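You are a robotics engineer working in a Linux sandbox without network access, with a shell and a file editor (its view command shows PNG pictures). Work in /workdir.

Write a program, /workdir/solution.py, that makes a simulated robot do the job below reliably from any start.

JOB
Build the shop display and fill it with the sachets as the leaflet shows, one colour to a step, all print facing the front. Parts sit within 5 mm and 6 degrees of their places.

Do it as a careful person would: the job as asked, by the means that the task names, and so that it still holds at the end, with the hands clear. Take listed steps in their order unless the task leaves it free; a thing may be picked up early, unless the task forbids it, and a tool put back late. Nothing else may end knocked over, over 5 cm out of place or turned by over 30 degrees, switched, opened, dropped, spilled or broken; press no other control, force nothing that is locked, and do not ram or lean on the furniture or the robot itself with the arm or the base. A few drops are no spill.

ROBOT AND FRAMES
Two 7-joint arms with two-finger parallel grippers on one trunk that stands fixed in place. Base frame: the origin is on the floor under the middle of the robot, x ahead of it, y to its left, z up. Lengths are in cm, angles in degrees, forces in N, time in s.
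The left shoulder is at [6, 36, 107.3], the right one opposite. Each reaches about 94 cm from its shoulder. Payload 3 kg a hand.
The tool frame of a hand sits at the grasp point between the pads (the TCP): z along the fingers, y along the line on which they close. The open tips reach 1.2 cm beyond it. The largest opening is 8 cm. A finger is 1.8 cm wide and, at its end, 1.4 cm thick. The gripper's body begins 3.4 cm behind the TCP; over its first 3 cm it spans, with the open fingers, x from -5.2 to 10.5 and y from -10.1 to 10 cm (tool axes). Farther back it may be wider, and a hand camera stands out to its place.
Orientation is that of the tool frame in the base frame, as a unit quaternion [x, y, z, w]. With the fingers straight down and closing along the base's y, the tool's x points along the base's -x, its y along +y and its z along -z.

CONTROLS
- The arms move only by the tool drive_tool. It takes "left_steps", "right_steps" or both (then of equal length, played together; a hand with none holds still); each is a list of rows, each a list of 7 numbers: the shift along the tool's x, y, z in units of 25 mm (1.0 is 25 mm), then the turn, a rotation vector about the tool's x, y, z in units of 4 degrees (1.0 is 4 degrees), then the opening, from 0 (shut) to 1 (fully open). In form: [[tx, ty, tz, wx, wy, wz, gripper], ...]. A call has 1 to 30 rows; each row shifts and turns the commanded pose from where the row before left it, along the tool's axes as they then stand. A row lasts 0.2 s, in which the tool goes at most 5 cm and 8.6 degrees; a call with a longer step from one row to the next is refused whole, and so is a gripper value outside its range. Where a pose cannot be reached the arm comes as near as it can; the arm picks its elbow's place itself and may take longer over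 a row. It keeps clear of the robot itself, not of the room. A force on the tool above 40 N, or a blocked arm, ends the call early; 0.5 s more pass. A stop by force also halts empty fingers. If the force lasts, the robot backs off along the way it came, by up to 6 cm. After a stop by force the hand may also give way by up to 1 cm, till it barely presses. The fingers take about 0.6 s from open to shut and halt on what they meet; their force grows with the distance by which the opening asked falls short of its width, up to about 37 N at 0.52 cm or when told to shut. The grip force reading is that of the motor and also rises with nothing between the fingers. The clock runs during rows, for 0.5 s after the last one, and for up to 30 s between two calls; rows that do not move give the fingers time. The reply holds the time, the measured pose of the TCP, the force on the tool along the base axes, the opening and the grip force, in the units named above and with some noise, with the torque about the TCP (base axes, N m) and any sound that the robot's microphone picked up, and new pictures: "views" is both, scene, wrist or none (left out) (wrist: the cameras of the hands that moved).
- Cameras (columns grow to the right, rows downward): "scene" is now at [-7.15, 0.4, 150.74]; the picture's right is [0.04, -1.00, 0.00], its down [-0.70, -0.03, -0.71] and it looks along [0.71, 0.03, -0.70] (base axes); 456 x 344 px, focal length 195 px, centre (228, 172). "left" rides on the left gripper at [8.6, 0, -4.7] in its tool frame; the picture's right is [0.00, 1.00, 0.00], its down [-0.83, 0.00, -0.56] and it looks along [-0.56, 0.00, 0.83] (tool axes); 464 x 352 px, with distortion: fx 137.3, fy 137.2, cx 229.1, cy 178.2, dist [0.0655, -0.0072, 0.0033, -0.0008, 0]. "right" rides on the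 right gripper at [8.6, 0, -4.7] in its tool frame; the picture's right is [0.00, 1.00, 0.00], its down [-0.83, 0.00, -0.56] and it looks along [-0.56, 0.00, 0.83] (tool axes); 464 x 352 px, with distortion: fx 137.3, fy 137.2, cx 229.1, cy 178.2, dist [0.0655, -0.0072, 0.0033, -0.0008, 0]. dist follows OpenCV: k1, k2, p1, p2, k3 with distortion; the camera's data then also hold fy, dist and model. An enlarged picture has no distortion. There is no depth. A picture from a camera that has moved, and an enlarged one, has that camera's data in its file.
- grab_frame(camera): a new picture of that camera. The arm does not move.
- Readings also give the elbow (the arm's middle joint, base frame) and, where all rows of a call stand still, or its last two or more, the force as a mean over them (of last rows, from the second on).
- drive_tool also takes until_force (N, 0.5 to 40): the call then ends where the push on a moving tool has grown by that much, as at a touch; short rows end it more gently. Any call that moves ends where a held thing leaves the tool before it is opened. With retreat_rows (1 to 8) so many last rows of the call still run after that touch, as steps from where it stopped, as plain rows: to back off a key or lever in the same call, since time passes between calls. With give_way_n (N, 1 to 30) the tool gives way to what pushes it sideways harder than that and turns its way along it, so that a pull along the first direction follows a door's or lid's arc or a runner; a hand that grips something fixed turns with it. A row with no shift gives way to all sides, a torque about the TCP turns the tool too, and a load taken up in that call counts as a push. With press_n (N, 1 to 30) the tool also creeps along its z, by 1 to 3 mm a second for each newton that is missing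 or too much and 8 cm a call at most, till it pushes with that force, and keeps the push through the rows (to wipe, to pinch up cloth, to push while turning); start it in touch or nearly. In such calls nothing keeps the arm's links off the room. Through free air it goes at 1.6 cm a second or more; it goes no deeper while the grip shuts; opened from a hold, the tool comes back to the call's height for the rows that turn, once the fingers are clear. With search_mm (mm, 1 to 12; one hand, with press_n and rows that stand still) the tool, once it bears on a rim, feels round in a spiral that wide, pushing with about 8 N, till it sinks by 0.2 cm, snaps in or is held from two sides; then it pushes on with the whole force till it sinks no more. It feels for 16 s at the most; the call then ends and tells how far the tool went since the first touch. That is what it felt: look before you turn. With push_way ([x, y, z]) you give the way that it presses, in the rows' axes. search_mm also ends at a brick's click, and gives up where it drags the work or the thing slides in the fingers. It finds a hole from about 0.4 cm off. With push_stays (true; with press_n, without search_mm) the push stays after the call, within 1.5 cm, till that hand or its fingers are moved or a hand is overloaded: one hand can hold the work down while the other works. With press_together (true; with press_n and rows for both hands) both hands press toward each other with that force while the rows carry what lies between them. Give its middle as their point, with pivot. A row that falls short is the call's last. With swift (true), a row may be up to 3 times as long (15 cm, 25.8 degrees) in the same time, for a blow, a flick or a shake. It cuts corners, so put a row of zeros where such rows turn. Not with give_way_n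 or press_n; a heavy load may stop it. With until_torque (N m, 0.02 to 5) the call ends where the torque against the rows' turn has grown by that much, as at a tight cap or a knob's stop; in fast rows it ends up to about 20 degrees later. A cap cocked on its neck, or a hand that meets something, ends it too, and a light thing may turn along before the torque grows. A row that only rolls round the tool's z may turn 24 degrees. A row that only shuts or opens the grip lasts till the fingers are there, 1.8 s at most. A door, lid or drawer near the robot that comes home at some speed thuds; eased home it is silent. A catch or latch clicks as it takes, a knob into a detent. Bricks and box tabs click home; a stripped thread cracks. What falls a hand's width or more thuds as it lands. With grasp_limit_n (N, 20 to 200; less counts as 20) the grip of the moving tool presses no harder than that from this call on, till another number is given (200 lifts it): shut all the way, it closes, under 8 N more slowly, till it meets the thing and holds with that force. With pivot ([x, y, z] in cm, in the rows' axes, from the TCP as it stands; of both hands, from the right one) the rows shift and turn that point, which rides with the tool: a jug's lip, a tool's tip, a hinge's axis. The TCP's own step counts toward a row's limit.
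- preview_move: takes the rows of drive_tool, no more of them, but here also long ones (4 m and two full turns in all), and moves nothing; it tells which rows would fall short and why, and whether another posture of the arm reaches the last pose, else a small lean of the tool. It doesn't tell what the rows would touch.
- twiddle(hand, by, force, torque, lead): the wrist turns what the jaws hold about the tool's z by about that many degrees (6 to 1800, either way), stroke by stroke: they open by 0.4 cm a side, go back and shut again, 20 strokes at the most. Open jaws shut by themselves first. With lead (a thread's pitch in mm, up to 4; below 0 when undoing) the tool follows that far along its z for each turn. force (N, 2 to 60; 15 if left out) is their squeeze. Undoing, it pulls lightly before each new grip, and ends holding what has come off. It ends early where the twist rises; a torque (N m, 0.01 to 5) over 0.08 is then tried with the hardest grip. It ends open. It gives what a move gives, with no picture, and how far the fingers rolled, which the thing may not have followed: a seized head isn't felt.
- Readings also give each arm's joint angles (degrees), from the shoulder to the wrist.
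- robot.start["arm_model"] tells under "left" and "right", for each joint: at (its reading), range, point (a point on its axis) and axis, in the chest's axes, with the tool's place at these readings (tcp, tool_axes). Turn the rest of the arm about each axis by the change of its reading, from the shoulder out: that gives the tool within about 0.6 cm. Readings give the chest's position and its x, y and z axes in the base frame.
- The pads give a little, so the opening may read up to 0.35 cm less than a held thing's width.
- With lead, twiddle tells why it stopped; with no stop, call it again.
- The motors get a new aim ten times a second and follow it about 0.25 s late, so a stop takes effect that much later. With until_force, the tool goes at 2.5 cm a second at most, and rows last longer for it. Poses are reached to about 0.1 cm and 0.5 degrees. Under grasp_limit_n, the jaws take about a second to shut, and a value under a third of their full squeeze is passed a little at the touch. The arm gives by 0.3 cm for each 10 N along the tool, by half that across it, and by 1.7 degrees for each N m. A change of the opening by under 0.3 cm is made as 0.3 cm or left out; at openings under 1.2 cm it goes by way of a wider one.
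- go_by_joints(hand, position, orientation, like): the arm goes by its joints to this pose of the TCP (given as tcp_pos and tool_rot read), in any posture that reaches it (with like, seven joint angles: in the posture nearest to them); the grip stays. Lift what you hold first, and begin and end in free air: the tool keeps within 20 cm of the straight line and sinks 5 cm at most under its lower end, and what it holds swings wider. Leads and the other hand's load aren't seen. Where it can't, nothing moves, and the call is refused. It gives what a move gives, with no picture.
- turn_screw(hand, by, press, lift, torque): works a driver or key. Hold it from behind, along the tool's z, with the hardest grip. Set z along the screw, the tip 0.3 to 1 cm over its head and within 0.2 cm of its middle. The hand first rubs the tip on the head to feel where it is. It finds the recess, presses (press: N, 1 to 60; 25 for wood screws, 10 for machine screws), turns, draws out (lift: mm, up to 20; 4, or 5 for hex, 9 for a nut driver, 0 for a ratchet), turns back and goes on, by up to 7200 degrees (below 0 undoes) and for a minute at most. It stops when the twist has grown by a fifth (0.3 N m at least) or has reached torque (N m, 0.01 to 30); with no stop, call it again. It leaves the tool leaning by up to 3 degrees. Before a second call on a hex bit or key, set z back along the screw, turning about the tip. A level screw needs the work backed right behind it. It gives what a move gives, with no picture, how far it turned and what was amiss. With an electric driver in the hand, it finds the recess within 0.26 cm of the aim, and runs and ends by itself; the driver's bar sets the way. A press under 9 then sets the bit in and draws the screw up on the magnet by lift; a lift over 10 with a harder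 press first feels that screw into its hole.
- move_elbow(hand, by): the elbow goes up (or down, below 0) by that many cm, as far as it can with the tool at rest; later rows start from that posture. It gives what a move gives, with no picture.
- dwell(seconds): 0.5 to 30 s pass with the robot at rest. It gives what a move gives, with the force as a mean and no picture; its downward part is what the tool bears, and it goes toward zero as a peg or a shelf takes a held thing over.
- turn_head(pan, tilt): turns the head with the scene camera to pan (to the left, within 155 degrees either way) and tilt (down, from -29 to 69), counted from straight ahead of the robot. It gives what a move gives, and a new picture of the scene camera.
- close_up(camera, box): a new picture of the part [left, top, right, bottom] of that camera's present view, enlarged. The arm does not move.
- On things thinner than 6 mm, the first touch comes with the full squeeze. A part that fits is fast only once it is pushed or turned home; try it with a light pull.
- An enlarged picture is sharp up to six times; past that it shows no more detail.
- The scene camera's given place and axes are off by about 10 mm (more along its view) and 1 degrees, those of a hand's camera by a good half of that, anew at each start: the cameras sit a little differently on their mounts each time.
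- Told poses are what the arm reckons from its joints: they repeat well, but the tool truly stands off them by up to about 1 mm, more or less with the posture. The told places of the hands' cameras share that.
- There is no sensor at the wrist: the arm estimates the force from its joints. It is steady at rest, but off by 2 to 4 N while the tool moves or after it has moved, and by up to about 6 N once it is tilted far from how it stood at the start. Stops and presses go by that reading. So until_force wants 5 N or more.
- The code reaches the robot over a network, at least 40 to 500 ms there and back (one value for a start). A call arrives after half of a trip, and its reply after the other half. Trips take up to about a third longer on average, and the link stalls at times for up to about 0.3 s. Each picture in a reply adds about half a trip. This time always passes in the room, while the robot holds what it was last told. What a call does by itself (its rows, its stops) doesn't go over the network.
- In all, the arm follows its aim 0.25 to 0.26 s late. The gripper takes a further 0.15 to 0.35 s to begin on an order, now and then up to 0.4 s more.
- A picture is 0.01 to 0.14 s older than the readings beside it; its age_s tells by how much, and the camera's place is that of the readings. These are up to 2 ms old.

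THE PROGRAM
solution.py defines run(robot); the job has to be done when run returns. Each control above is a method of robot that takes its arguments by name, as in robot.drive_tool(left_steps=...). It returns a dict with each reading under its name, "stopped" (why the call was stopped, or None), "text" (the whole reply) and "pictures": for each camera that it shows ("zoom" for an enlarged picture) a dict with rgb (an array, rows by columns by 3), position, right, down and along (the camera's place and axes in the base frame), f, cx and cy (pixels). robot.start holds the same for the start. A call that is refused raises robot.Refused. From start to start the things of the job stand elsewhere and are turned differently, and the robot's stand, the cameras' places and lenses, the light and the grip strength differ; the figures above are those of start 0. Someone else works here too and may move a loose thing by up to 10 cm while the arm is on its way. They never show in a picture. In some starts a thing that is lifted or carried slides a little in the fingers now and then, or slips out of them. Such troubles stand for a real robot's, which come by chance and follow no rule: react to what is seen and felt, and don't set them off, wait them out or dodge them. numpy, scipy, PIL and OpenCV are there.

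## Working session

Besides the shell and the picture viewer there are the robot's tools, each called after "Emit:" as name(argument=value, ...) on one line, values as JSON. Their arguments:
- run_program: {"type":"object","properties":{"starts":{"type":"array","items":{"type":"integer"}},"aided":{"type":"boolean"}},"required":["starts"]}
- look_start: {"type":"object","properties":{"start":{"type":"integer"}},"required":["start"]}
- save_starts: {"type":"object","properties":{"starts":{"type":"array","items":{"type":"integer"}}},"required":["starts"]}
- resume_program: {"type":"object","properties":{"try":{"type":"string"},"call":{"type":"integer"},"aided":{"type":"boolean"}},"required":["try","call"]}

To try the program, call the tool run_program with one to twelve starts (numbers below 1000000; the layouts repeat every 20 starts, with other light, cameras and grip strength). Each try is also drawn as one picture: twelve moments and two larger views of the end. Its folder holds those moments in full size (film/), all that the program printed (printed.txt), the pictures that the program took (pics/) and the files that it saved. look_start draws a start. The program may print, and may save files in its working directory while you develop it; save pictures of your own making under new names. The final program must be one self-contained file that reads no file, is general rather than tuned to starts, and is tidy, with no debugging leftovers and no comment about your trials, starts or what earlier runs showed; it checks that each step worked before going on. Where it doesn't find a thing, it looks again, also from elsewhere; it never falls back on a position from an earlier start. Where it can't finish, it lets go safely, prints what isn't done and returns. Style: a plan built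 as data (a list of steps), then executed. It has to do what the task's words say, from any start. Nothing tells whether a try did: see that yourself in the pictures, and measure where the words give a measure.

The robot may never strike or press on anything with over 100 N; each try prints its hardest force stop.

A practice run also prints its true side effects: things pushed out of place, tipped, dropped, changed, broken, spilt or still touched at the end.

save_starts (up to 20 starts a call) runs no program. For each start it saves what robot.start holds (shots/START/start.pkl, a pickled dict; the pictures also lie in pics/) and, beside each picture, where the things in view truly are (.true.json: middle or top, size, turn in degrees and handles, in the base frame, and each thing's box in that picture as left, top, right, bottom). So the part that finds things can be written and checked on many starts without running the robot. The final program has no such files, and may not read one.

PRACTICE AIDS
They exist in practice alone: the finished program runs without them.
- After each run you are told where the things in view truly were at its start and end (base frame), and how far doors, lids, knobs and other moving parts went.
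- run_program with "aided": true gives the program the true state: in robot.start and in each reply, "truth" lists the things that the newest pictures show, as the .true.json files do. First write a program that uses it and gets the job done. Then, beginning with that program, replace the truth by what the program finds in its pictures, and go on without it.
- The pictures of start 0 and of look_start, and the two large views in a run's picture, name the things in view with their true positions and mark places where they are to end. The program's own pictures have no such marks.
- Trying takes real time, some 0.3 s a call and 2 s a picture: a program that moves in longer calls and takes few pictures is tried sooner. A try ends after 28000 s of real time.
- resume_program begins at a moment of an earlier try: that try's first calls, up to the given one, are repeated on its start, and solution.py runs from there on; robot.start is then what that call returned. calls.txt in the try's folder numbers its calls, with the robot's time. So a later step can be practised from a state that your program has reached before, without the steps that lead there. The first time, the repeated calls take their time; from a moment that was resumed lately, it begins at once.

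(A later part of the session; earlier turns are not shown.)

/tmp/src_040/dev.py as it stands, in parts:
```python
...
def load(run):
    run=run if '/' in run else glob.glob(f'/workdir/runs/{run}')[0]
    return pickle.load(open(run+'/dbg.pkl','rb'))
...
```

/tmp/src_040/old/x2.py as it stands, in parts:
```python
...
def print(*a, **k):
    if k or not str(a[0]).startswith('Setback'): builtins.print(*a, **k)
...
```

```bash
cd /workdir && sed -n 405,649p src/g_builder.py && cat src/h_plan.py src/z_debug.py
```

```text
        leaving.set_opening(min(leaving.width + 2, OPEN))
        leaving.move(leaving.aim @ shift(z=-6), shift(y=10 * leaving.side) @ leaving.aim @ shift(z=-8), step=1.0)
        self.park(leaving)
        if giver.held:
            raise Trouble(f"the {taker.name} hand did not get hold of the {part}")
        return taker

    # ------------------------------------------------------------------------ setting in

    def follow_display(self, watcher, shots):
        """Finds the display in some pictures; its sides start from their slots, so that errors do not add up."""
        for place, side in self.built.items():
            if side.kind == "side":
                side.pose = self.goal(place) @ turn(x=turn_of(inverse(self.base.pose) @ side.pose)[0] / 2)
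        if not self.follow(shots, self.base):
            self.locate(watcher, self.base)
            raise Trouble("the display was not where it had been")

    def look_at_display(self, arm, part):
        """Fits the display and a part, held over it or just let go, to pictures from both hands."""
        watcher = arm.partner
        shots = [self.cameras.shoot(watcher.name, outline(part, self.base), 2.5),
                 self.cameras.shoot(arm.name, np.r_[outline(part), [part.pose[:3, 3] - (0, 0, 3)]], 3.0)]
        self.follow_display(watcher, shots[:1])
        self.fit_display(arm, part, shots)
        dsnap("display", part=self.scene.index(part))  #D
        return shots

    def fit_display(self, arm, part, shots):
        """The part is fitted from where it is expected and from the best of a wider search; the better one counts."""
        group, results = [thing for thing in self.group(self.base) if thing is not part], []
        spread, frame = (IN_HAND, arm.pose) if arm.held else (np.array(SEATED[part.kind]), part.pose)
        expected = part.pose
        plays = [Play(group, 0.3 * FLAT)] + [Play([each], SEATED[each.kind]) for each in group[1:]]
        plays += [ShotPlay([shot], [size] * 3 + [0.1] * 3) for shot, size in zip(shots, (0.15, 0.03))]
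        fit(shots, group, plays, self.scene, (0.3, 0.1))
        for reach in (0, 2):
            part.pose = expected
            if reach:
                seek(shots, Play([part], reach * spread, frame), self.scene, 2.5)
            fit(shots, [part], [Play([part], spread, frame)], self.scene, (0.2, 0.1) if reach else (0.4, 0.2, 0.1))
            results.append((evidence(shots, part, self.scene) - 2 * reach, part.pose))
        part.pose = max(results, key=lambda result: result[0])[1]
        fit(shots, group + [part], plays + [Play([part], spread, frame)], self.scene)
        dlog("inhand" if arm.held else "let go", ps(inverse(expected) @ part.pose), [round(r[0]) for r in results], [round(support([s], part, self.scene), 2) for s in shots], dtruth(part), dtruth(self.base))  #D
        if arm.held:
            arm.in_hand = inverse(arm.pose) @ part.pose

    def insert(self, arm, place, least_support):
        """Feels the held part into its slot, down to the floor of that."""
        part = arm.held
        above = shift(z=MOUTHS[part.kind][0] + 1.3)
        self.travel(arm, self.goal(place) @ above @ inverse(arm.in_hand))
        self.watch(arm.partner, self.goal(place) @ inverse(arm.in_hand))
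        for wiggle, across in ((0, 0), (0.12, -0.15), (0.2, 0.15), (0.3, -0.3), (0.4, 0.3)):
            if support(self.look_at_display(arm, part), part, self.scene) < least_support:
                raise Trouble(f"the {part} does not hang in the hand as it should")
            goal, to_tool = self.goal(place), inverse(arm.in_hand)
            way = [goal @ pose @ to_tool for pose in way_into_slot(part.kind, wiggle, across)]
            arm.move(way[0], way[0], step=0.3, angle=2)
            foot = arm.in_hand[:3, 3]
            error = shift(*np.clip(carry(way[0], foot) - carry(arm.pose, foot), -0.2, 0.2) * 0.7)
            free = arm.move(*(error @ pose for pose in way[1:]), step=0.15, angle=1.2, until_force=9 + 8 * wiggle)
            dlog("entry", part, wiggle, free, part.pose[2, 3] - goal[2, 3], error[:3, 3], arm.force)  #D
            if free or part.pose[2, 3] - goal[2, 3] < MOUTHS[part.kind][-1] - 0.5:
                arm.move(error @ goal @ shift(z=-0.2) @ to_tool, step=0.25, until_force=12)
                dlog("seat", ps(inverse(goal) @ part.pose), arm.force)  #D
                if part.pose[2, 3] - goal[2, 3] < 0.22 + wiggle / 2:
                    return
            arm.move(shift(z=(goal @ above)[2, 3] - part.pose[2, 3]) @ arm.aim, step=0.5)
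            arm.glide(goal @ above @ to_tool)
        raise Trouble(f"the {part} does not go into its slot")

    def let_go(self, arm, place):
        """Opens the hand, takes it up and checks that the part stands in its place."""
        part, arm.held, width = arm.held, None, arm.width
        if part.kind == "sachet":  # it takes its rail to the middle, and settles between the barely opened fingers
            astray = (inverse(self.base.pose) @ self.goal(place))[1, 3] - place[2] * POCKET_Y
            arm.move(shift(*(0.05 - astray) * self.base.pose[:3, 1]) @ arm.aim, step=0.15)
            arm.set_opening(THICKNESS["sachet"] + 0.2)
        arm.set_opening(min(width + 1.1, OPEN))
        part.pose = self.goal(place)
        arm.move(shift(z=3) @ arm.aim, step=1.0)
        arm.opening = max(arm.opening, 3.0)
        arm.move(*[arm.drawn_in(shift(z=4) @ arm.aim, 71)] * 2)
        shots = self.look_at_display(arm, part)
        dlog("placed", place, support(shots, part, self.scene), evidence(shots, part, self.scene), ps(inverse(self.goal(place)) @ part.pose), dtruth(part))  #D
        if not self.shows_seated(shots, part):
            part.pose = self.goal(place)
            shots = self.front_views(arm)
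            self.fit_display(arm, part, shots)
            dsnap("front", part=self.scene.index(part))  #D
            if not self.shows_seated(shots, part):
                raise Lost(part, "does not show in its place")

    def shows_seated(self, shots, part):
        """Whether the pictures show a part as fitted: its print in front, and neither end up on the slot's rim."""
        seated, rim = part.pose, MOUTHS[part.kind][-1]
        ratings = [evidence(shots, part, self.scene)]
        for cocked in (by_corner(part.kind, 0.15, 0, rim), by_corner(part.kind, -0.15, -rim, -rim)):
            part.pose = seated @ cocked
            fit(shots, [part], [Play([part], (0.2, 0.2, 0.1, 0.5, 0.5, 0.5))], self.scene, (0.3, 0.1))
            ratings.append(evidence(shots, part, self.scene) - 3)
        part.pose = seated
        dlog("seated?", np.array(ratings), self.lettering(shots, part))  #D
        return np.argmax(ratings) == 0 and support(shots, part, self.scene) > 0.5 and self.lettering(shots, part) >= 0

    def outward_lean(self, shots, place):
        """Fits a side from several leans, and returns the one that the pictures show best."""
        side, results = self.built[place], []
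        for lean in (0, -2.5, 2.5):
            side.pose = self.goal(place) @ turn(x=lean)
            fit(shots, [side], [Play([side], SEATED["side"])], self.scene)
            results.append((evidence(shots, side, self.scene) - abs(lean), side.pose))
        side.pose = max(results, key=lambda result: result[0])[1]
        dlog("lean", place[1], [(round(r), round(turn_of(inverse(self.goal(place)) @ p)[0], 1)) for r, p in results], dtruth(side))  #D
        return -place[1] * turn_of(inverse(self.base.pose) @ side.pose)[0]

    def square_up(self):
        """Where a side leans outward, presses both sides upright between the fingertips of the two hands."""
        for attempt in range(3):
            shots = self.view_display()
            leans = [self.outward_lean(shots, ("side", side)) for side in (1, -1)]
            dlog("SQUARE", np.array(leans)); dsnap("square")  #D
            if max(leans) < 1.6 or attempt == 2:
                return
            corner_to_tool = turn(y=-42) @ DOWN @ shift(0.9, 0, -TIP)
            ways = {arm: [self.base.pose @ shift(5.6, y * arm.side, 7.3) @ turn(z=-90 * arm.side) @ corner_to_tool
                          for y in (SIDE_Y + 3.5, SIDE_Y + 0.25)] for arm in (self.right, self.left)}
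            for arm, (beside, touching) in ways.items():
                arm.opening = 0.3
                self.travel(arm, beside)
                arm.move(touching, touching, step=0.25, until_force=15)
            for arm, (beside, _) in ways.items():
                arm.glide(beside, shift(z=3) @ beside, step=0.7)
            self.clear_hands()

    def tip_sachets(self, place, push):
        """Tips both sachets of a step with the open fingertips, so far behind the middle or (below 0) before it."""
        middle, way = self.goal(place), np.sign(push)
        corner_to_tool = turn(y=-25 if way > 0 else 0) @ DOWN @ shift(0.9 * way, 0, -TIP)
        self.stroke(*(middle @ shift(x, 0, 9.9) @ corner_to_tool for x in (-1.6 * way, push)), OPEN)

    def straighten(self, step, pushes, span):
        """Tips a step's sachets by the given pushes, which centre their feet, till their tops are within a span."""
        arm, sachets = self.right, [self.built["sachet", step, side] for side in (-1, 1)]
        middle = ("sachet", step, 0)
        for attempt in range(3):
            for push in pushes if attempt else ():
                self.tip_sachets(middle, np.sign(push) * max(abs(push), 0.18 * attempt))
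            arm.opening = 1.8
            self.watch(self.left, self.goal(middle) @ shift(z=10) @ DOWN)
            self.hover(arm, self.goal(middle) @ shift(z=16) @ DOWN)
            self.fit_display(arm, sachets[1], self.look_at_display(arm, sachets[0]))
            tops = [carry(inverse(self.goal(middle)) @ sachet.pose, (0, 0, 10))[0] for sachet in sachets]
            dlog("tops", np.array(tops), [dtruth(s) for s in sachets])  #D
            if span[0] < min(tops) and max(tops) < span[1]:
                return
        if np.abs(tops).max() > 1.2:
            raise Trouble(f"the sachets of step {step + 1} lean too far")

    def next_part(self, kind, colour):
        """Of the parts of this sort, the one that lies on top and nearest to the display."""
        stock = [p for p in self.parts if p.kind == kind and p.colour == colour and p not in self.built.values()]

        def order(part):
            lifted = Thing(kind, shift(z=1.5) @ part.pose, colour)
            covered = any(clearance(lifted, other) < -0.2 for other in stock if other is not part)
            return part in self.seats, covered, abs(part.centre[1] - self.base.centre[1])

        return min(stock, key=order)

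    def install(self, place, colour=None):
        """Brings a part to a place of the display, from wherever it is by now."""
        arm, ready = next((arm for arm in self.arms if arm.held), None), False
        if self.shaken and self.in_rack() and not arm:
            self.review_rack()
        part = arm.held if arm else self.next_part(place[0], colour)
        if arm or not self.sits_at(part, self.goal(place)):
            if not arm:
                arm, ready = self.pick(part, place)
            if not ready:
                self.inspect(arm)
                for _ in range(3):
                    if not self.can_insert(arm, part, inverse(arm.in_hand), arm.width, place, margin=-0.15):
                        arm = self.hand_over(arm, place)
            self.insert(arm, place, 0.42 if ready else 0.25)
            self.let_go(arm, place)
        self.built[place] = part
        self.seats[part] = self.base, inverse(self.base.pose) @ self.goal(place)

    def view_display(self):
        """Fits the whole display afresh to pictures from the front, and returns these."""
        shots = self.front_views(self.right)
        self.follow_display(self.right, shots)
        for place, part in self.built.items():
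            lean = -turn_of(inverse(self.base.pose) @ part.pose)[1] if part.kind == "sachet" else 0
            part.pose = self.goal(place) @ leaning(np.clip(lean, -2.5, 2.5))
        plays = [ShotPlay([shot], [0.3] * 3 + [0.5] * 3) for shot in shots]
        plays += [Play([part], 1.5 * np.array(SEATED[part.kind])) for part in self.built.values()]
        fit(shots, self.group(self.base), plays, self.scene, (0.5, 0.3, 0.15, 0.08, 0.05))
        return shots

    def check_display(self):
        """Makes sure that every part shows in the display, and tells how far they are off their places."""
        shots, offsets = self.view_display(), []
        dlog("check", [(p.kind[0], round(evidence(shots, p, self.scene))) for p in self.built.values()])  #D
        dsnap("check")  #D
        for place, part in self.built.items():
            if evidence(shots, part, self.scene) < -8:
                raise Trouble(f"the {part} does not show in its place")
            offsets.append(gap(part.pose, self.base.pose @ on_leaflet(place), part.middle))
        distance, angle = np.max(offsets, axis=0)
        print(f"The parts sit within {10 * distance:.1f} mm and {angle:.1f} degrees of their places.")

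    def clear_hands(self):
        """Parks the empty hands, the higher one first."""
        for arm in sorted(self.arms, key=lambda arm: -arm.pose[2, 3]):
            if not arm.held:
                self.park(arm)

    def give_up(self):
        for arm in self.arms:
            if arm.held:
                self.lay_down(arm)
        self.clear_hands()

    def carry_out(self, action, arguments):
        """Does one step of the plan, trying anew after each mishap. Returns whether it got done."""
        for attempt in range(TRIES):
            try:
                if attempt or any(arm.wound_up() for arm in self.arms):
                    self.clear_hands()
                for part in list(self.lost):
                    self.search(part)
                action(self, *arguments)
                return True
            except (Trouble, self.robot.Refused, ValueError, cv2.error) as trouble:
                print(f"Setback: {trouble}.")
                dlog("TROUBLE", trouble)  #D
                if isinstance(trouble, Lost):
                    self.lost[trouble.part], trouble.part.pose = trouble.part.pose, None
                    self.seats.pop(trouble.part, None)
                dsnap("trouble")  #D
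        return False


# ---------------------------------------------------------------------------- the plan

HANDS = {1: "left", -1: "right"}
PLAN = [
    ("find the base, the rack and the tray", Builder.survey, ()),
    ("calibrate the left camera", Builder.calibrate, ("left",)),
    ("calibrate the head camera", Builder.calibrate_head, ()),
    ("find the rails and the tags", Builder.read_tray, ()),
    ("calibrate the right camera", Builder.calibrate, ("right",)),
    ("tell the sachets' colours", Builder.read_rack, ()),
    ("draw the base within reach", Builder.draw_base_near, ()),
    *[(f"set in the {HANDS[side]} side", Builder.install, (("side", side),)) for side in HANDS],
    *[(f"set in rail {step + 1}", Builder.install, (("rail", step),)) for step in range(len(STEPS))],
    *[each for step, colour in enumerate(STEP_COLOURS) for each in (
        (f"set in the left {colour} sachet", Builder.install, (("sachet", step, 1), colour)),
        (f"set in the right {colour} sachet", Builder.install, (("sachet", step, -1), colour)),
        (f"rest the {colour} sachets forward", Builder.straighten, (step, (0.4, -0.3), (-0.62, -0.3))))],
    ("draw the header within reach", Builder.draw_rack_near, ()),
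    ("set in the header", Builder.install, (("header",),)),
    ("slide the rack back", Builder.slide_rack_back, ()),
    ("set in the price tag", Builder.install, (("tag", 1), "black")),
    ("set in the steeping tag", Builder.install, (("tag", -1), "white")),
    ("draw the hands back", Builder.clear_hands, ()),
    ("square up the sides", Builder.square_up, ()),
    *[(f"straighten the {colour} sachets", Builder.straighten, (step, (0.25,), (-0.5, 1.2)))
      for step, colour in enumerate(STEP_COLOURS)],
    ("check the display", Builder.check_display, ()),
    ("take the hands clear", Builder.clear_hands, ()),
]


def run(robot):
    builder = Builder(robot)
    for number, (_, action, arguments) in enumerate(PLAN):
        if dskip(number): continue  #D
        if not builder.carry_out(action, arguments):
            builder.lost.clear()
            builder.carry_out(Builder.give_up, ())
            print("Not done:", PLAN[number][0]); return  #D
            print("Not done:", "; ".join(name for name, _, _ in PLAN[number:]))
            return
    print("The display is built and filled.")


import sys as _sys, pickle as _pk, time as _tm, traceback as _tb
np.set_printoptions(precision=2, suppress=True, linewidth=250, legacy='1.25')
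_D = dict(log=None, t=0, shots=[], new=[], snaps=[], truth={}, job=None, n=0)
def ps(T): return np.r_[T[:3, 3], turn_of(T)]
def dlog(*a):
    if _D['log'] is None: _D['log'] = open('log.txt', 'w')
    print(f"[{_D['t']:.0f} c{_D['n']} s{len(_D['snaps'])}]", *[round(x, 2) if isinstance(x, float) else x for x in a], file=_D['log'], flush=True)
def dmove(arm, aim, reply, options):
    extra = {k: v for k, v in reply.items() if not k.startswith(('left_', 'right_', 'chest', 'head', 'stopped')) and 'joints allow' not in k and k not in ('t', 'text', 'pictures', 'truth', 'stopped')}
    dlog('  mv', arm.name[0], aim[:3, 3], 'err', arm.pose[:3, 3] - aim[:3, 3], round(gap(aim, arm.pose)[1], 1), 'F', arm.force, 'w', arm.width, 'q', arm.joints.astype(int), *(['STOP', reply['stopped'].split(';')[0][11:150].replace('the force on the tool changed by as much as was asked', 'touch')] if reply['stopped'] else []), *(['EXTRA', extra] if extra else []))
def djob(job): _D['job'] = job
def dshot(shot, reply):
    shot.number = len(_D['shots']); _D['new'].append(shot)
    _D['shots'].append(dict(camera=shot.camera, pic={k: v for k, v in reply['pictures']['zoom'].items() if k != 'rgb'}, robot=[(p.pose, p.boxes) for p in shot.robot_parts],
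                            jpg=cv2.imencode('.jpg', shot.rgb, [cv2.IMWRITE_JPEG_QUALITY, 96, cv2.IMWRITE_JPEG_SAMPLING_FACTOR, cv2.IMWRITE_JPEG_SAMPLING_FACTOR_444])[1]))
    if 'truth' in reply:
        if _D.get('tt') != _D['t']: _D['truth'] = {}
        _D['tt'] = _D['t']
        _D['truth'].update({tuple(t['centre']): t for t in reply['truth']})
def dtruth(part):
    l = [t for t in _D['truth'].values() if part.kind in t['name']]
    if not l or part.pose is None: return ''
    t = min(l, key=lambda t: np.linalg.norm(part.centre - t['centre']))
    return f"<{part.kind} est-true {part.centre - t['centre']} yaw {t['yaw']} tilt {t['tilt']}>"
def dsnap(tag, **more):
    j = _D['job']; ix = {t: i for i, t in enumerate(j.scene)}
    _D['snaps'].append(dict(more, step=_D.get('step'), lost={ix[p]: T for p, T in j.lost.items()}, extra=dict(rack_home=j.rack_home, shaken=j.shaken), unread=[ix[p] for p in j.unread], keep=[(k.pose, k.boxes) for k in j.keep_out], aims={a.name: a.aim for a in j.arms}, lens=dict(j.cameras.lenses['scene'], rgb=None), tag=tag, t=_D['t'], call=_D['n'], shots=[(s.number, s.slack) for s in _D['new']], mounts=dict(j.cameras.mounts), truth=list(_D['truth'].values()),
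        things=[(t.kind, t.colour, None if t.pose is None else t.pose.copy()) for t in j.scene], seats={ix[p]: (ix[c], T) for p, (c, T) in j.seats.items()}, built={k: ix[p] for k, p in j.built.items()},
        arms={a.name: (a.pose, a.width, ix.get(a.held), a.in_hand, a.opening) for a in (j.left, j.right)}))
    _D['new'] = []
def dskip(number):
    if _D.get('resume') and number == 0:
        j = _D['job']; s = _D['resume']; sc = j.scene
        for t, (kind, colour, pose) in zip(sc, s['things']): t.dress(colour); t.pose = pose
        j.seats = {sc[p]: (sc[c], T) for p, (c, T) in s['seats'].items()}; j.built = {k: sc[p] for k, p in s['built'].items()}
        j.lost = {sc[p]: T for p, T in s['lost'].items()}
        j.keep_out = [Thing('obstacle', p, boxes=[(b, 'white') for b in bs]) for p, bs in s['keep']]
        j.cameras.mounts.update(s['mounts']); j.cameras.lenses['scene'] = dict(s['lens'], rgb=j.cameras.lenses['scene']['rgb'])
        for k, v in s.get('extra', {}).items(): setattr(j, k, v)
        for a in j.arms:
            _, _, h, a.in_hand, a.opening = s['arms'][a.name]; a.held = None if h is None else sc[h]; a.aim = s['aims'][a.name]
            a.read(j.robot.drive_tool(**{a.name + '_steps': a.rows([a.aim])}))
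    if _D.get('resume') and number < _D['resume']['step']: return True
    if number > _D.get('last', 99): return True
    _D['step'] = number; dlog('STEP', number, PLAN[number][0]); dsnap('step')
class _Robot:
    def __init__(s, r): s._r = r; s.start = _D.get('start') or r.start; s.Refused = r.Refused
    def __getattr__(s, n):
        def f(**k):
            _D['n'] += 1
            r = getattr(s._r, n)(**k)
            _D['t'] = r.get('t', _D['t']); return r
        return f
_run = run
def run(robot):
    t0 = _tm.time()
    try: _run(_Robot(robot))
    except BaseException:
        dlog('CRASH', ' < '.join(f'{f.name}:{f.lineno}' for f in _tb.extract_tb(_sys.exc_info()[2])[::-1]), repr(_sys.exc_info()[1])); print(_tb.format_exc()[-90:])
    finally:
        dlog('END real', _tm.time() - t0, 'cpu', _tm.process_time())
        try:
            j = _D['job']; j.cameras.shoot('scene', np.r_[outline(j.base), carry(j.base.pose, [(9, 0, 28)])], 2); j.overview(); dsnap('end')
        except BaseException: pass
        _pk.dump(dict(shots=_D['shots'], snaps=_D['snaps'], start=_D.get('start') or robot.start), open('dbg.pkl', 'wb'))
```

```bash
cd /workdir && cat src/e_bench.py src/d_grips.py; cat build.py; cat smoke.py
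```

```text
# ---------------------------------------------------------------------------- the workplace


class Workplace:
    """What is known of the things on the table, and how the hands get about among them."""

    def __init__(self, robot):
        self.robot = robot
        self.arms = self.left, self.right = Arm(robot, "left"), Arm(robot, "right")
        self.left.partner, self.right.partner = self.right, self.left
        self.cameras = Cameras(robot, {arm.name: arm for arm in self.arms})
        self.carriers = self.base, self.rack, self.tray = [Thing(kind) for kind in CARRIERS]
        self.header = Thing("header")
        self.sides = [Thing("side") for _ in RACK_SIDES]
        self.rails = [Thing("rail") for _ in STEPS]
        self.sachets = [Thing("sachet", colour="kraft") for _ in RACK]
        self.tags = [Thing("tag", colour=colour) for colour in ("white", "black")]
        self.parts = self.sides + self.rails + self.sachets + [self.header] + self.tags
        self.scene = self.carriers + self.parts
        places = zip(self.sides + self.sachets + [self.header], RACK_SIDES + RACK + [RACK_HEADER])
        self.holders = {part: (self.rack, shift(x, y, FLOOR)) for part, (x, y) in places}
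        self.holders.update({tag: (self.tray, shift(x, y, FLOOR)) for tag, (x, y) in zip(self.tags, TRAY_TAGS)})
        self.seats = dict(self.holders)  # the parts that sit in a slot: their carrier and place on it
        self.built = {}  # the part at each place of the display
        self.lost = {}  # the last known pose of each part that has to be searched for
        self.unread = set()  # the loose parts of which it is not known where their print is
        self.shaken = False  # whether the sachets in the rack may have had a knock
        self.rack_home = None  # where the rack stood, if it has been slid
        self.keep_out = []
        djob(self)  #D

    def group(self, carrier):
        """A carrier with the parts that sit in it."""
        return [carrier] + [part for part, (where, _) in self.seats.items() if where is carrier]

    def in_rack(self):
        """The sachets that stand in the rack, from the front."""
        return [sachet for sachet in self.sachets if sachet in self.group(self.rack)]

    def leaned(self, sachet, lean):
        """The pose of a sachet in the rack if it leans so far toward the front."""
        holder = self.holders[sachet][1]
        return self.rack.pose @ holder @ leaning(lean) @ inverse(holder) @ self.seats[sachet][1]

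    def goal(self, place):
        """The pose that a part is to have, going by where the parts that carry it stand."""
        kind, pose = place[0], self.base.pose @ on_leaflet(place)
        if kind == "sachet":
            x, y, _ = carry(inverse(pose) @ self.built["rail", place[1]].pose, (0, 0, 2.8))
            return pose @ shift(x, y + place[2] * POCKET_Y)
        if kind in ("rail", "header"):  # off its place only as far as both of its notches are
            mouth = carry(on_leaflet(place), (-SIDE_X, 0, MOUTHS[kind][0] - FLOOR))
            offsets = [carry(inverse(pose) @ self.built["side", s].pose, mouth)[:2] for s in (1, -1)]
            return pose @ shift(*np.median([(0, 0), *offsets], axis=0))
        return pose

    def path_room(self, arm, poses, opening=None):
        """The least clearance of the hand and its load over some tool poses."""
        other = arm.partner
        others = [t for t in self.scene if t is not arm.held] + self.keep_out + other.outline()[:1]
        hand = hand_at(arm.pose, max(arm.width, arm.opening) if opening is None else opening)
        least = np.inf
        for pose in poses:
            hand.pose = pose
            least = min(least, room(hand, others))
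            if arm.held:
                arm.held.pose = pose @ arm.in_hand
                least = min(least, room(arm.held, others))
            if least < 0:
                break
        arm.stands_at(arm.pose)
        return least

    def jaw_room(self, part, pose, opening):
        """How far all other parts are from being between the fingers."""
        jaws = Thing("obstacle", pose, boxes=[box(0.9, opening / 2, (-3.4, TIP), "robot")])
        return room(jaws, [other for other in self.parts if other is not part])

    def route(self, arm, target, then=()):
        """The lowest free way to a target that the arm can follow: up, straight across or round the front, and down."""
        lowest, detours = max(arm.aim[2, 3], target[2, 3]), [0, 4, 8, 12]
        for cost, detour in itertools.product(np.arange(0, 48, 1.5), tuple(detours)):
            height = lowest + cost - 1.5 * detour
            if detour not in detours or height < lowest:
                continue
            over = [arm.drawn_in(shift(z=height - pose[2, 3]) @ pose, 71.3) for pose in (arm.aim, target)]
            if detour:
                over[1:1] = [shift(min(over[0][0, 3], over[1][0, 3]) - detour - pose[0, 3]) @ pose for pose in over]
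            across = over[:1] + [pose for pair in zip(over, over[1:]) for pose in arm.between(*pair, 2.0, 10.0)]
            ends = [self.path_room(arm, [pose]) for pose in (over[0], over[-1])]
            if min(ends) > 0.4 and self.path_room(arm, across[1:-1]) > min(1.5, 2 * min(ends)):
                if arm.can_follow([*over, target, *then]):
                    return [*over, target]
                detours.remove(detour)
        return []

    def travel(self, arm, target):
        route = self.route(arm, target)
        if not route and not arm.partner.held:
            self.park(arm.partner)
            route = self.route(arm, target)
        if not route:
            raise Trouble(f"the {arm.name} hand finds no way")
        arm.glide(*route, step=2.5 if arm.held else 3.0)

    def hover(self, arm, target):
        """Goes to a pose in free air, or as near to it as reach and room allow."""
        other = arm.partner
        if not other.held and clearance(hand_at(arm.drawn_in(target), OPEN), hand_at(other.pose, OPEN)) < 2:
            self.park(other)
        for rise in range(30):
            pose = arm.drawn_in(shift(z=rise) @ target)
            if self.path_room(arm, [pose]) > 2:
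                break
        if gap(arm.pose, pose)[0] > 1.5 or gap(arm.pose, pose)[1] > 5:
            self.travel(arm, pose)

    def park(self, arm):
        """Takes a hand aside, and its arm back to an easy posture."""
        place = shift(52, 62 * arm.side, 104) @ DOWN
        if gap(arm.pose, place)[0] > 1.5:
            route = self.route(arm, place) or self.route(arm, shift(y=50 * arm.side - arm.aim[1, 3]) @ arm.aim)[:-1]
            if route:
                arm.glide(*route)
        if gap(arm.pose, place)[0] > 1.5:
            arm.move(shift(-5, 0, max(TABLE + 40 - arm.aim[2, 3], 0)) @ arm.aim, until_force=15)
        if arm.wound_up() or gap(arm.pose, place)[0] > 1.5:
            arm.swing_to(place)

    def view(self, arm, *aspect):
        arm.opening = OPEN
        self.hover(arm, arm.viewing(*aspect))

    def watch(self, arm, busy):
        """Sets a free hand's camera beside the display, well clear of the other hand at work in a given pose."""
        for yaw, distance in ((52, 38), (55, 42), (60, 46), (68, 50), (75, 56)):
            aspect = carry(self.base.pose, (0, 0, 9)), -yaw * arm.side, 60, distance, 20
            hand = hand_at(arm.viewing(*aspect), OPEN)
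            if all(clearance(hand, hand_at(shift(z=z) @ busy, OPEN)) > 5 for z in (0, 8)):
                break
        dlog("watch", yaw, distance)  #D
        self.view(arm, *aspect)


# ---------------------------------------------------------------------------- grips

THICKNESS = {"side": 0.6, "sachet": 0.3, "header": 0.4, "tag": 0.4}
IN_HAND = np.array([0.25, 0, 0.25, 0, 2.5, 0])  # the play of a part between the pads
SACHET_GRIP = shift(z=10.0) @ turn(z=90) @ DOWN


class Pinch:
    """A way to close the fingers on a part; the frame is in the part's, in the middle of what the pads cover."""

    def __init__(self, frame, depth, width, cost):
        self.frame, self.depth, self.width, self.cost = frame, depth, width, cost
        self.tool, self.shallow = self.skewed(0), depth < 0.8

    def skewed(self, skew):
        """The tool's pose where the fingers meet a plate askew, to square it as they shut."""
        return self.frame @ turn(x=skew) @ shift(z=self.depth / 2 * np.cos(np.radians(skew)) - TIP)

    def span(self, skew):
        return self.depth * abs(np.sin(np.radians(skew))) + self.width / np.cos(np.radians(skew))


class Grip:
    """A planned grip: the tool's poses on the way in, and the part's pose in the hand afterward."""

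    def __init__(self, arm, way_in, opening, widths, in_hand, way_out=None, ready=True, free=np.inf):
        self.arm, self.way_in, self.opening = arm, way_in, opening
        self.widths, self.in_hand, self.way_out = widths, in_hand, way_out
        self.ready = ready  # whether the part can go straight to its place in this grip
        self.free = free  # the fingers' clearance on their way in


def rim_of(part):
    """Where fingers may reach round a part: a point, the way in, the closing axis and the width there."""
    x, y, z = np.eye(3)
    both = (1, -1)
    if part.kind == "rail":
        places = list(itertools.product(np.arange(-7.5, 7.6, 1.5), both))
        return ([((0, along, 1.4 + 1.4 * s), -s * z, x, 2.2) for along, s in places]
                + [((1.1 * s, along, 1.4), -s * x, z, 2.8) for along, s in places]
                + [((0, 9.4 * s, 1.4), -s * y, axis, width) for s in both for axis, width in ((x, 2.2), (z, 2.8))])
    if part.kind == "side":
        teeth = [(notch - SIDE_X - 1.0, floor + 1.8) for notch, floor in STEPS]
        return ([((along, 0, 0), z, y, 0.6) for along in range(-8, 9, 2)]
                + [((9, 0, up), -x, y, 0.6) for up in range(1, 12, 2)]
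                + [((-9, 0, 1.2), x, y, 0.6), ((7.5, 0, 12.8), -z, y, 0.6)]
                + [((along - 0.5, 0, top - 0.9), -z, y, 0.6) for along, top in teeth[1:]]
                + [((along, 0.3 * s, top / 2), -s * y, z, top) for along, top in teeth[:3] for s in both])
    (_, half, height), width = part.high, THICKNESS[part.kind]
    across = np.linspace(1 - half, half - 1, 2 * int(half / 2) + 1)
    ups = np.linspace(1, height - 1, int(height / 2) + 1)
    rim = ([((0, along, height * (1 + s) / 2), -s * z, x, width) for along in across for s in both]
           + [((0, half * s, up), -s * y, x, width) for up in ups for s in both])
    if part.kind == "tag":
        rim += [((0.2 * s, along, 2.1), -s * x, z, 4.2) for along in (-2, 0, 2) for s in both]
        rim += [((0.2 * s, 0, up), -s * x, y, 7.0) for up in (0.8, 2.1, 3.4) for s in both]
        rim += [((0, 0, 2.1 + 2.1 * s), -s * z, y, 7.0) for s in both]
    return rim


def pinches_of(part):
    """All the ways to pinch a part that keep the rest of the hand off it, the steadiest first."""
    pinches, body = [], Thing(part.kind, np.eye(4), part.colour)
    for point, inward, axis, width in rim_of(part):
        extent = abs((part.high - part.low) @ inward)
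        if extent > 2:
            reaches = [(depth, slant, shift()) for depth in (2.0, 1.35, 0.9) for slant in range(-60, 61, 20)]
        else:  # round the edges of a plate, where no corner of a finger may stand out beyond its far face
            reaches = [(extent - 0.1, slant, shift(slant / 40, 0, -abs(slant) / 65)) for slant in (-20, 0, 20)]
        for (depth, slant, offset), sign in itertools.product(reaches, (1, -1)):
            frame = frame_at(point + depth / 2 * inward, sign * axis, inward) @ offset @ turn(y=slant)
            lever = np.linalg.norm(np.cross(frame[:3, 3] - part.middle, frame[:3, 2]))
            pinch = Pinch(frame, depth, width, lever / 10 + abs(slant) / 80 + (2 - depth) ** 2 / 2)
            if clearance(hand_at(pinch.tool, width + 0.6), body) > 0.2:
                pinches.append(pinch)
    return sorted(pinches, key=lambda pinch: pinch.cost)


def hands_apart(first, first_width, second, second_width, margin=0.8):
    """Whether two hands can hold a part at once, and each of them come and go."""
    return all(clearance(hand_at(first @ shift(z=-a), min(first_width + 2, OPEN)),
                         hand_at(second @ shift(z=-b), min(second_width + 2, OPEN))) > margin
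               for a, b in ((0, 0), (4, 0), (0, 4)))


def by_corner(kind, along, down, raised, first=0.0, second=0.0):
    """A part's pose from where its first lower corner is, how much higher the second, and how far each is across."""
    half = {"side": 9.0, "rail": 9.4, "sachet": 4.1, "header": 9.4, "tag": 3.5}[kind]
    frame = turn(z=90) if kind == "side" else np.eye(4)
    per_cm = np.degrees(1 / (2 * half))
    return (frame @ shift(first, along - half, -down) @ turn(z=(first - second) * per_cm)
            @ turn(x=raised * per_cm) @ shift(0, half) @ inverse(frame))


def way_into_slot(kind, wiggle, across):
    """Poses of a part, from its goal, that lead into the slot: one corner, then the other, each feeling to and fro."""
    feel = [wiggle, -wiggle] if wiggle else []
    back = -0.1 - wiggle / (6 if kind in ("rail", "header") else 2)  # a side that is pushed far stays aslant
    way = [(0.25, -0.3, 0.7), (0.25, 0.15, 0.7), *[(0.25, 0.2, 0.7, each) for each in feel]]
    if kind == "rail":  # it turns in the fingers sooner than it bears on the rim, so its end is set down anew instead
        way += [(0.25, 0.45, 0.9), (back, 0.45, 0.9, 0, across), (back, 0.85, 0, 0, across), (0, 0.85, 0)]
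    else:
        way += [(0.25, 0.4, 0.7), (back, 0.4, 0.7), (back, 0.45, 0.3), *[(back, 0.45, 0.2, 0, each) for each in feel],
                (-0.1, 0.45, 0), (0, 0.7, 0)]
    return [shift(z=mouth) @ by_corner(kind, *each) for mouth in MOUTHS[kind] for each in way]
"""build.py dev|final [extra.py] [resume=RUN:SNAP] [last=STEP]: joins src/[a-y]_*.py into solution.py (#D lines and z_debug only in dev)"""
import sys,glob,pickle,base64,zlib
mode=sys.argv[1]; opt=dict(a.split('=') for a in sys.argv[2:] if '=' in a)
s=''.join(open(f).read() for f in sorted(glob.glob('/workdir/src/[a-y]_*.py')))
for f in sys.argv[2:]:
    if '=' not in f: s+='\n'+open(f).read()
if mode=='dev': s+=open('/workdir/src/z_debug.py').read()
else: s=''.join(l for l in s.splitlines(True) if not l.rstrip().endswith('#D'))
if 'resume' in opt:
    r,k=opt['resume'].split(':'); D=pickle.load(open(f'/workdir/runs/{r}/dbg.pkl','rb')); sn=D['snaps'][int(k)]; st=dict(D['start'])
    st['pictures']={c:dict(p,rgb=p['rgb']*0) for c,p in st['pictures'].items()}
    s+=f"import base64 as _b, zlib as _z\n_D['resume'], _D['start'] = _pk.loads(_z.decompress(_b.b64decode({base64.b64encode(zlib.compress(pickle.dumps((sn,st))))!r})))\n_D['n'] = {sn['call']}\n"
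    print('resume',r,'call',sn['call'],sn['tag'],'step',sn['step'])
if 'last' in opt: s+=f"_D['last'] = {opt['last']}\n"
compile(s,'solution.py','exec'); open('/workdir/solution.py','w').write(s); print(len(s.splitlines()),'lines')
"""runs solution.py up to its first robot call"""
import runpy,pickle,os
os.makedirs('/tmp/smoke',exist_ok=True); os.chdir('/tmp/smoke')
class R:
    start=pickle.load(open('/workdir/shots/0/start.pkl','rb')); Refused=KeyError
    def __getattr__(s,n):
        def f(**k): raise SystemExit('first call: '+n)
        return f
runpy.run_path('/workdir/solution.py')['run'](R())
```

```bash
cd /workdir && ls -d runs/043* && python3 - <<'E'
import pickle,glob
for d in sorted(glob.glob('runs/04[34]*')):
    import os
    print(d, os.listdir(d)[:12])
    break
E
grep -n "def glide" -A22 src/c_robot.py; grep -n "def move" -A40 src/c_robot.py; head -c 600 runs/043_*504*/calls.txt
```

```text
runs/043_start501
runs/043_start503
runs/043_start504
runs/043_start506
runs/043_start509
runs/043_start512
runs/043_start514
runs/043_start515
runs/043_start516
runs/043_start519
runs/043_start501 ['film', 'calls.txt', 'solution.py', 'printed.txt', 'pics', 'film.png']
172:    def glide(self, *poses, step=3.0):
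173-        """Moves through free air, and makes sure that the tool has arrived."""
174-        for _ in range(3):
175-            if not self.move(*poses, poses[-1], step=step):
176-                raise Trouble(f"the {self.name} hand met something on its way")
177-            distance, angle = gap(self.pose, self.aim)
178-            if distance < 0.25 and angle < 1.0:
179-                self.aim = shift(*0.3 * (self.pose[:3, 3] - self.aim[:3, 3])) @ self.aim
180-                return
181-            self.aim, poses = self.pose, poses[-1:]
182-            if distance > 2:
183-                break
184-        if distance > 0.6 or angle > 2.5:
185-            raise Trouble(f"the {self.name} hand does not reach its place")
186-
187-    def set_opening(self, opening, **options):
188-        self.opening = opening
189-        self.move(self.aim, self.aim, **options)
190-
191-    def wound_up(self):
192-        """Whether the elbow has strayed far from its place over the line from shoulder to wrist."""
193-        return abs(self.joints[0] + self.side * self.bearing(self.pose)) > 70 or abs(self.joints[2]) > 65
194-
153:    def move(self, *poses, step=3.0, angle=8.0, **options):
154-        """Drives through poses in straight lines. Returns whether nothing stopped the tool."""
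155-        path = self.path(list(poses), step, angle)
156-        for first in range(0, len(path), 30):
157-            stage = path[first:first + 30]
158-            reply = self.robot.drive_tool(**{f"{self.name}_steps": self.rows(stage)}, **options)
159-            self.read(reply)
160-            dmove(self, stage[-1], reply, options)  #D
161-            ended = reply["stopped"] or any("out of reach" in key for key in reply)
162-            self.aim = self.pose if ended else stage[-1]
163-            for arm in (self, self.partner):
164-                if arm.held and (reply[f"{arm.name}_width"] < EMPTY or "left the tool" in (reply["stopped"] or "")):
165-                    part, arm.held = arm.held, None
166-                    arm.read(reply)
167-                    raise Lost(part, "slipped out of the fingers")
168-            if ended:
169-                return not reply["stopped"]
170-        return True
171-
172-    def glide(self, *poses, step=3.0):
173-        """Moves through free air, and makes sure that the tool has arrived."""
174-        for _ in range(3):
175-            if not self.move(*poses, poses[-1], step=step):
176-                raise Trouble(f"the {self.name} hand met something on its way")
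177-            distance, angle = gap(self.pose, self.aim)
178-            if distance < 0.25 and angle < 1.0:
179-                self.aim = shift(*0.3 * (self.pose[:3, 3] - self.aim[:3, 3])) @ self.aim
180-                return
181-            self.aim, poses = self.pose, poses[-1:]
182-            if distance > 2:
183-                break
184-        if distance > 0.6 or angle > 2.5:
185-            raise Trouble(f"the {self.name} hand does not reach its place")
186-
187-    def set_opening(self, opening, **options):
188-        self.opening = opening
189-        self.move(self.aim, self.aim, **options)
190-
191-    def wound_up(self):
192-        """Whether the elbow has strayed far from its place over the line from shoulder to wrist."""
193-        return abs(self.joints[0] + self.side * self.bearing(self.pose)) > 70 or abs(self.joints[2]) > 65
1 0.1 s preview_move
2 4.5 s drive_tool
3 4.6 s preview_move
4 8.8 s drive_tool
5 9.8 s turn_head
6 10.0 s close_up
7 10.6 s close_up
8 11.6 s close_up
9 12.6 s close_up
10 13.1 s preview_move
11 19.1 s drive_tool
12 19.2 s close_up
13 19.4 s preview_move
14 22.4 s drive_tool
15 22.4 s close_up
16 22.6 s preview_move
17 25.4 s drive_tool
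18 25.5 s close_up
19 25.6 s preview_move
20 28.8 s drive_tool
21 28.9 s close_up
22 29.1 s close_up
23 29.4 s preview_move
24 34.1 s drive_tool
25 34.2 s close_up
26 34.4 s preview_move
27 38.2 s drive_tool
28 38.2 s close_up
29 38.4 s preview_move
30 40.4 s 
```

Emit:
save_starts(starts=[504,506])

```text
shots/504: start.pkl, pics/000_scene.true.json, pics/000_right.true.json, pics/000_left.true.json
shots/506: start.pkl, pics/000_scene.true.json, pics/000_right.true.json, pics/000_left.true.json
```

```bash
cd /workdir && python3 - <<'E'
import pickle
for s in (504,506):
    d=pickle.load(open(f'shots/{s}/start.pkl','rb')); print(s,d['left_tcp_pos'],d['right_tcp_pos'],d['pictures']['scene']['position'],d['pictures']['left']['f'],d['pictures']['left']['cx'], d['pictures']['scene']['f'])
import glob
for f in sorted(glob.glob('shots/*/start.pkl'))[:8]:
    d=pickle.load(open(f,'rb')); print(f,d['left_tcp_pos'],d['right_tcp_pos'],d['pictures']['scene']['position'])
E
cat /tmp/d.py; cat src/dev.py | head -80
```

```text
504 [49.63, 18.63, 98.29] [50.07, -20.91, 100.73] [ -7.17  -0.29 150.7 ] 137.3 229.1 205.2
506 [52.39, 37.44, 96.69] [59.63, -12.28, 106.08] [ -7.33   1.35 150.59] 137.3 229.1 212.2
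shots/0/start.pkl [62.1, 30.87, 106.33] [37.27, -64.08, 102.15] [ -7.15   0.4  150.74]
shots/1/start.pkl [51.87, 18.75, 99.66] [62.81, -21.58, 102.17] [ -7.02  -0.51 150.98]
shots/10/start.pkl [54.75, 14.0, 102.13] [52.18, -27.67, 100.26] [ -7.22  -0.58 150.63]
shots/11/start.pkl [61.2, 32.94, 105.76] [63.26, -24.68, 98.68] [-7.0100e+00  1.4000e-01  1.5095e+02]
shots/12/start.pkl [60.68, 13.25, 106.48] [52.75, -35.99, 102.56] [ -7.34  -1.45 150.59]
shots/13/start.pkl [49.59, 19.89, 105.79] [46.3, -72.13, 97.08] [ -8.38   1.41 149.2 ]
shots/14/start.pkl [56.67, 25.18, 96.81] [49.15, -20.67, 102.32] [ -7.03   0.24 150.92]
shots/15/start.pkl [52.89, 21.99, 96.94] [61.27, -31.6, 98.45] [ -7.15  -0.82 150.79]
src=open('/workdir/endfit.py').read().split("if __name__")[0]; exec(src)
def dlog(*a):
    if a[0]=='lean': print('  ',*a[1:3],end='')
np.set_printoptions(legacy='1.25')
for a in sys.argv[1:]:
    r,*v=a.split(','); x,y,yaw=map(float,v); shots=last(r,2)
    j=Builder(Mock(pickle.load(open('/workdir/shots/0/start.pkl','rb')))); j.seats={}
    j.base.pose=shift(x,y,TABLE)@turn(z=yaw+90); free=list(j.parts)
    for t in (j.rack,j.tray): t.pose=None
    for p,c in PL:
        t=next(t for t in free if t.kind==p[0]); free.remove(t); t.dress(c); t.pose=j.base.pose@on_leaflet(p)@(leaning(-2.5) if p[0]=='sachet' else np.eye(4)); j.built[p]=t; j.seats[t]=j.base,on_leaflet(p)
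        assert np.allclose(on_leaflet(p),nominal(p))
    sc=j.group(j.base)
    for s in shots:
        keep=[t.pose for t in sc]; seek([s],Play(sc,(.6,.6,.6,.5,.5,.5)),sc,2.5); s.slack=keep[0]@inverse(j.base.pose)
        for t,p in zip(sc,keep): t.pose=p
    j.front_views=lambda arm: shots
    print(r,end=' '); j.check_display(); print(np.array([j.outward_lean(shots,('side',s)) for s in (1,-1)]), 'rail y', np.array([(inverse(j.base.pose)@j.built['rail',k].pose)[1,3] for k in range(5)]))
import pickle,time,sys
import glob
for _f in sorted(glob.glob('/workdir/src/[a-y]_*.py')): exec(compile(open(_f).read(),_f,'exec'))
np.set_printoptions(precision=2,suppress=True,linewidth=160)
def draw(shot,things,scene,k=2):
    im=cv2.resize(shot.rgb[...,::-1].copy(),None,fx=k,fy=k,interpolation=cv2.INTER_CUBIC)
    for e in scanned_edges([shot],[t for t in things if t.pose is not None],scene,.3):
        w=.8+.07*e.scale; o,s=e.nearest(np.zeros(len(e)),w)
        for p,a,oo,ss,ww in zip(e.pixels,e.along,o,s,w):
            c=(0,255,0) if abs(oo)<1.3*ww and ss>.3 else (255,0,255)
            q=(p+.5)*k-.5
            cv2.line(im,tuple(((q-a*2.5)*16).astype(int)),tuple(((q+a*2.5)*16).astype(int)),c,1,cv2.LINE_AA,4)
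    return im
def sheet(ims,cols,name='/workdir/pics/m.png'):
    h=max(i.shape[0] for i in ims);w=max(i.shape[1] for i in ims)
    M=np.zeros((h*((len(ims)+cols-1)//cols),w*cols,3),'u1')
    for n,i in enumerate(ims): M[n//cols*h:n//cols*h+i.shape[0],n%cols*w:n%cols*w+i.shape[1]]=i
    cv2.imwrite(name,M)
def ps(T): return np.r_[T[:3,3],turn_of(T)]
def faces(shots,thing,scene,extra=()):
    """least-squares offset of each box face"""
    rows={};A=[];b=[];W=[]
    for th in (thing,*extra):
      for e in scanned_edges(shots,[th],scene,.6):
        o,s=e.nearest(np.zeros(len(e)),.2*e.scale); J=e.slope(th.pose)[:,:3]; L=carry(inverse(th.pose),e.points)
        for i in range(len(e)):
            if s[i]<.4: continue
            A.append({rows.setdefault((k,round(L[i,k],2)),len(rows)):J[i,k]/e.scale[i] for k in range(3) if k!=e.axes[i]}); b.append(o[i]/e.scale[i]); W.append(e.weight[i])
    M=np.zeros((len(A),len(rows)))
    for i,a in enumerate(A):
        for j,v in a.items(): M[i,j]=v
    b=np.array(b);x=np.zeros(len(rows))
    for c in (.3,.2,.1,.07,.05,.05):
        w=np.array(W)/(1+((b-M@x)/c)**2); x=np.linalg.solve(M.T@(w[:,None]*M)+.5*np.eye(len(x)),M.T@(w*b))
    n=(w[:,None]*M**2).sum(0)
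    print(thing,' '.join(f"{'xyz'[k]}{v:g}:{x[j]:+.2f}" for (k,v),j in sorted(rows.items()) if n[j]>1.5))
def fingers(tool,w):
    return [Thing('obstacle',tool,boxes=[box(1.3,(s*(w/2-.3),s*(w/2+1.7)),(-1.5,1.5),'robot') for s in (1,-1)]+[box(1.4,(s*(w/2),s*(w/2+3)),(-4,-1),'robot') for s in (1,-1)]+[box(3.2,10.2,(-12,-3.3),'robot')])]
def load(run):
    run=run if '/' in run else glob.glob(f'/workdir/runs/{run}')[0]
    return pickle.load(open(run+'/dbg.pkl','rb'))
def snap(D,k):
    s=D['snaps'][k]; mounts=dict(s['mounts']); shots=[]
    scene=[Thing(kind,pose,col) for kind,col,pose in s['things']]
    for n,slack in s['shots']:
        d=D['shots'][n]; sh=Shot(dict(d['pic'],rgb=cv2.imdecode(d['jpg'],1)),d['camera'],mounts,[Thing('obstacle',p,boxes=[(b,'robot') for b in bs]) for p,bs in d['robot']]); sh.slack=slack; shots.append(sh)
    return shots,scene
def dlog(*a): print(*[round(x,2) if isinstance(x,float) else x for x in a])
def djob(j): pass
def dsnap(*a,**k): pass
def dtruth(p): return ''
class Mock:
    Refused=KeyError
    def __init__(s,start): s.start=start
    def preview_move(s,**k): return {}
def restore(D,k):
    """a Builder on a mock robot, in the state of snap k"""
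    s=D['snaps'][k]; j=Builder(Mock(D.get('start') or pickle.load(open('/workdir/shots/0/start.pkl','rb')))); sc=j.scene
    for t,(kind,colour,pose) in zip(sc,s['things']): t.dress(colour); t.pose=pose
    j.seats={sc[p]:(sc[c],T) for p,(c,T) in s['seats'].items()}; j.built={k:sc[p] for k,p in s['built'].items()}
    j.lost={sc[p]:T for p,T in s.get('lost',{}).items()}; j.cameras.mounts.update(s['mounts'])
    j.keep_out=[Thing('obstacle',p,boxes=[(b,'white') for b in bs]) for p,bs in s.get('keep',[])]
    for a in j.arms:
        a.pose,a.width,h,a.in_hand,a.opening=s['arms'][a.name]; a.held=None if h is None else sc[h]; a.aim=a.pose
    return j
def rectify(shot,pose,o,u,v,w,h,ppc):
    """picture of the plane through o spanned by u (right), v (down) in the frame pose; ticks each cm"""
    U,V=np.meshgrid((np.arange(int(w*ppc))+.5)/ppc,(np.arange(int(h*ppc))+.5)/ppc)
    P=np.array(o,float)+U[...,None]*np.array(u,float)+V[...,None]*np.array(v,float)
    im=shot.read(shot.project(carry(pose,P))[0],shot.rgb)[...,::-1].copy()
    for k in range(int(w)+1): im[:6,min(int(k*ppc),im.shape[1]-1)]=(0,255,0)
    for k in range(int(h)+1): im[min(int(k*ppc),im.shape[0]-1),:6]=(0,255,0)
    return im
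```

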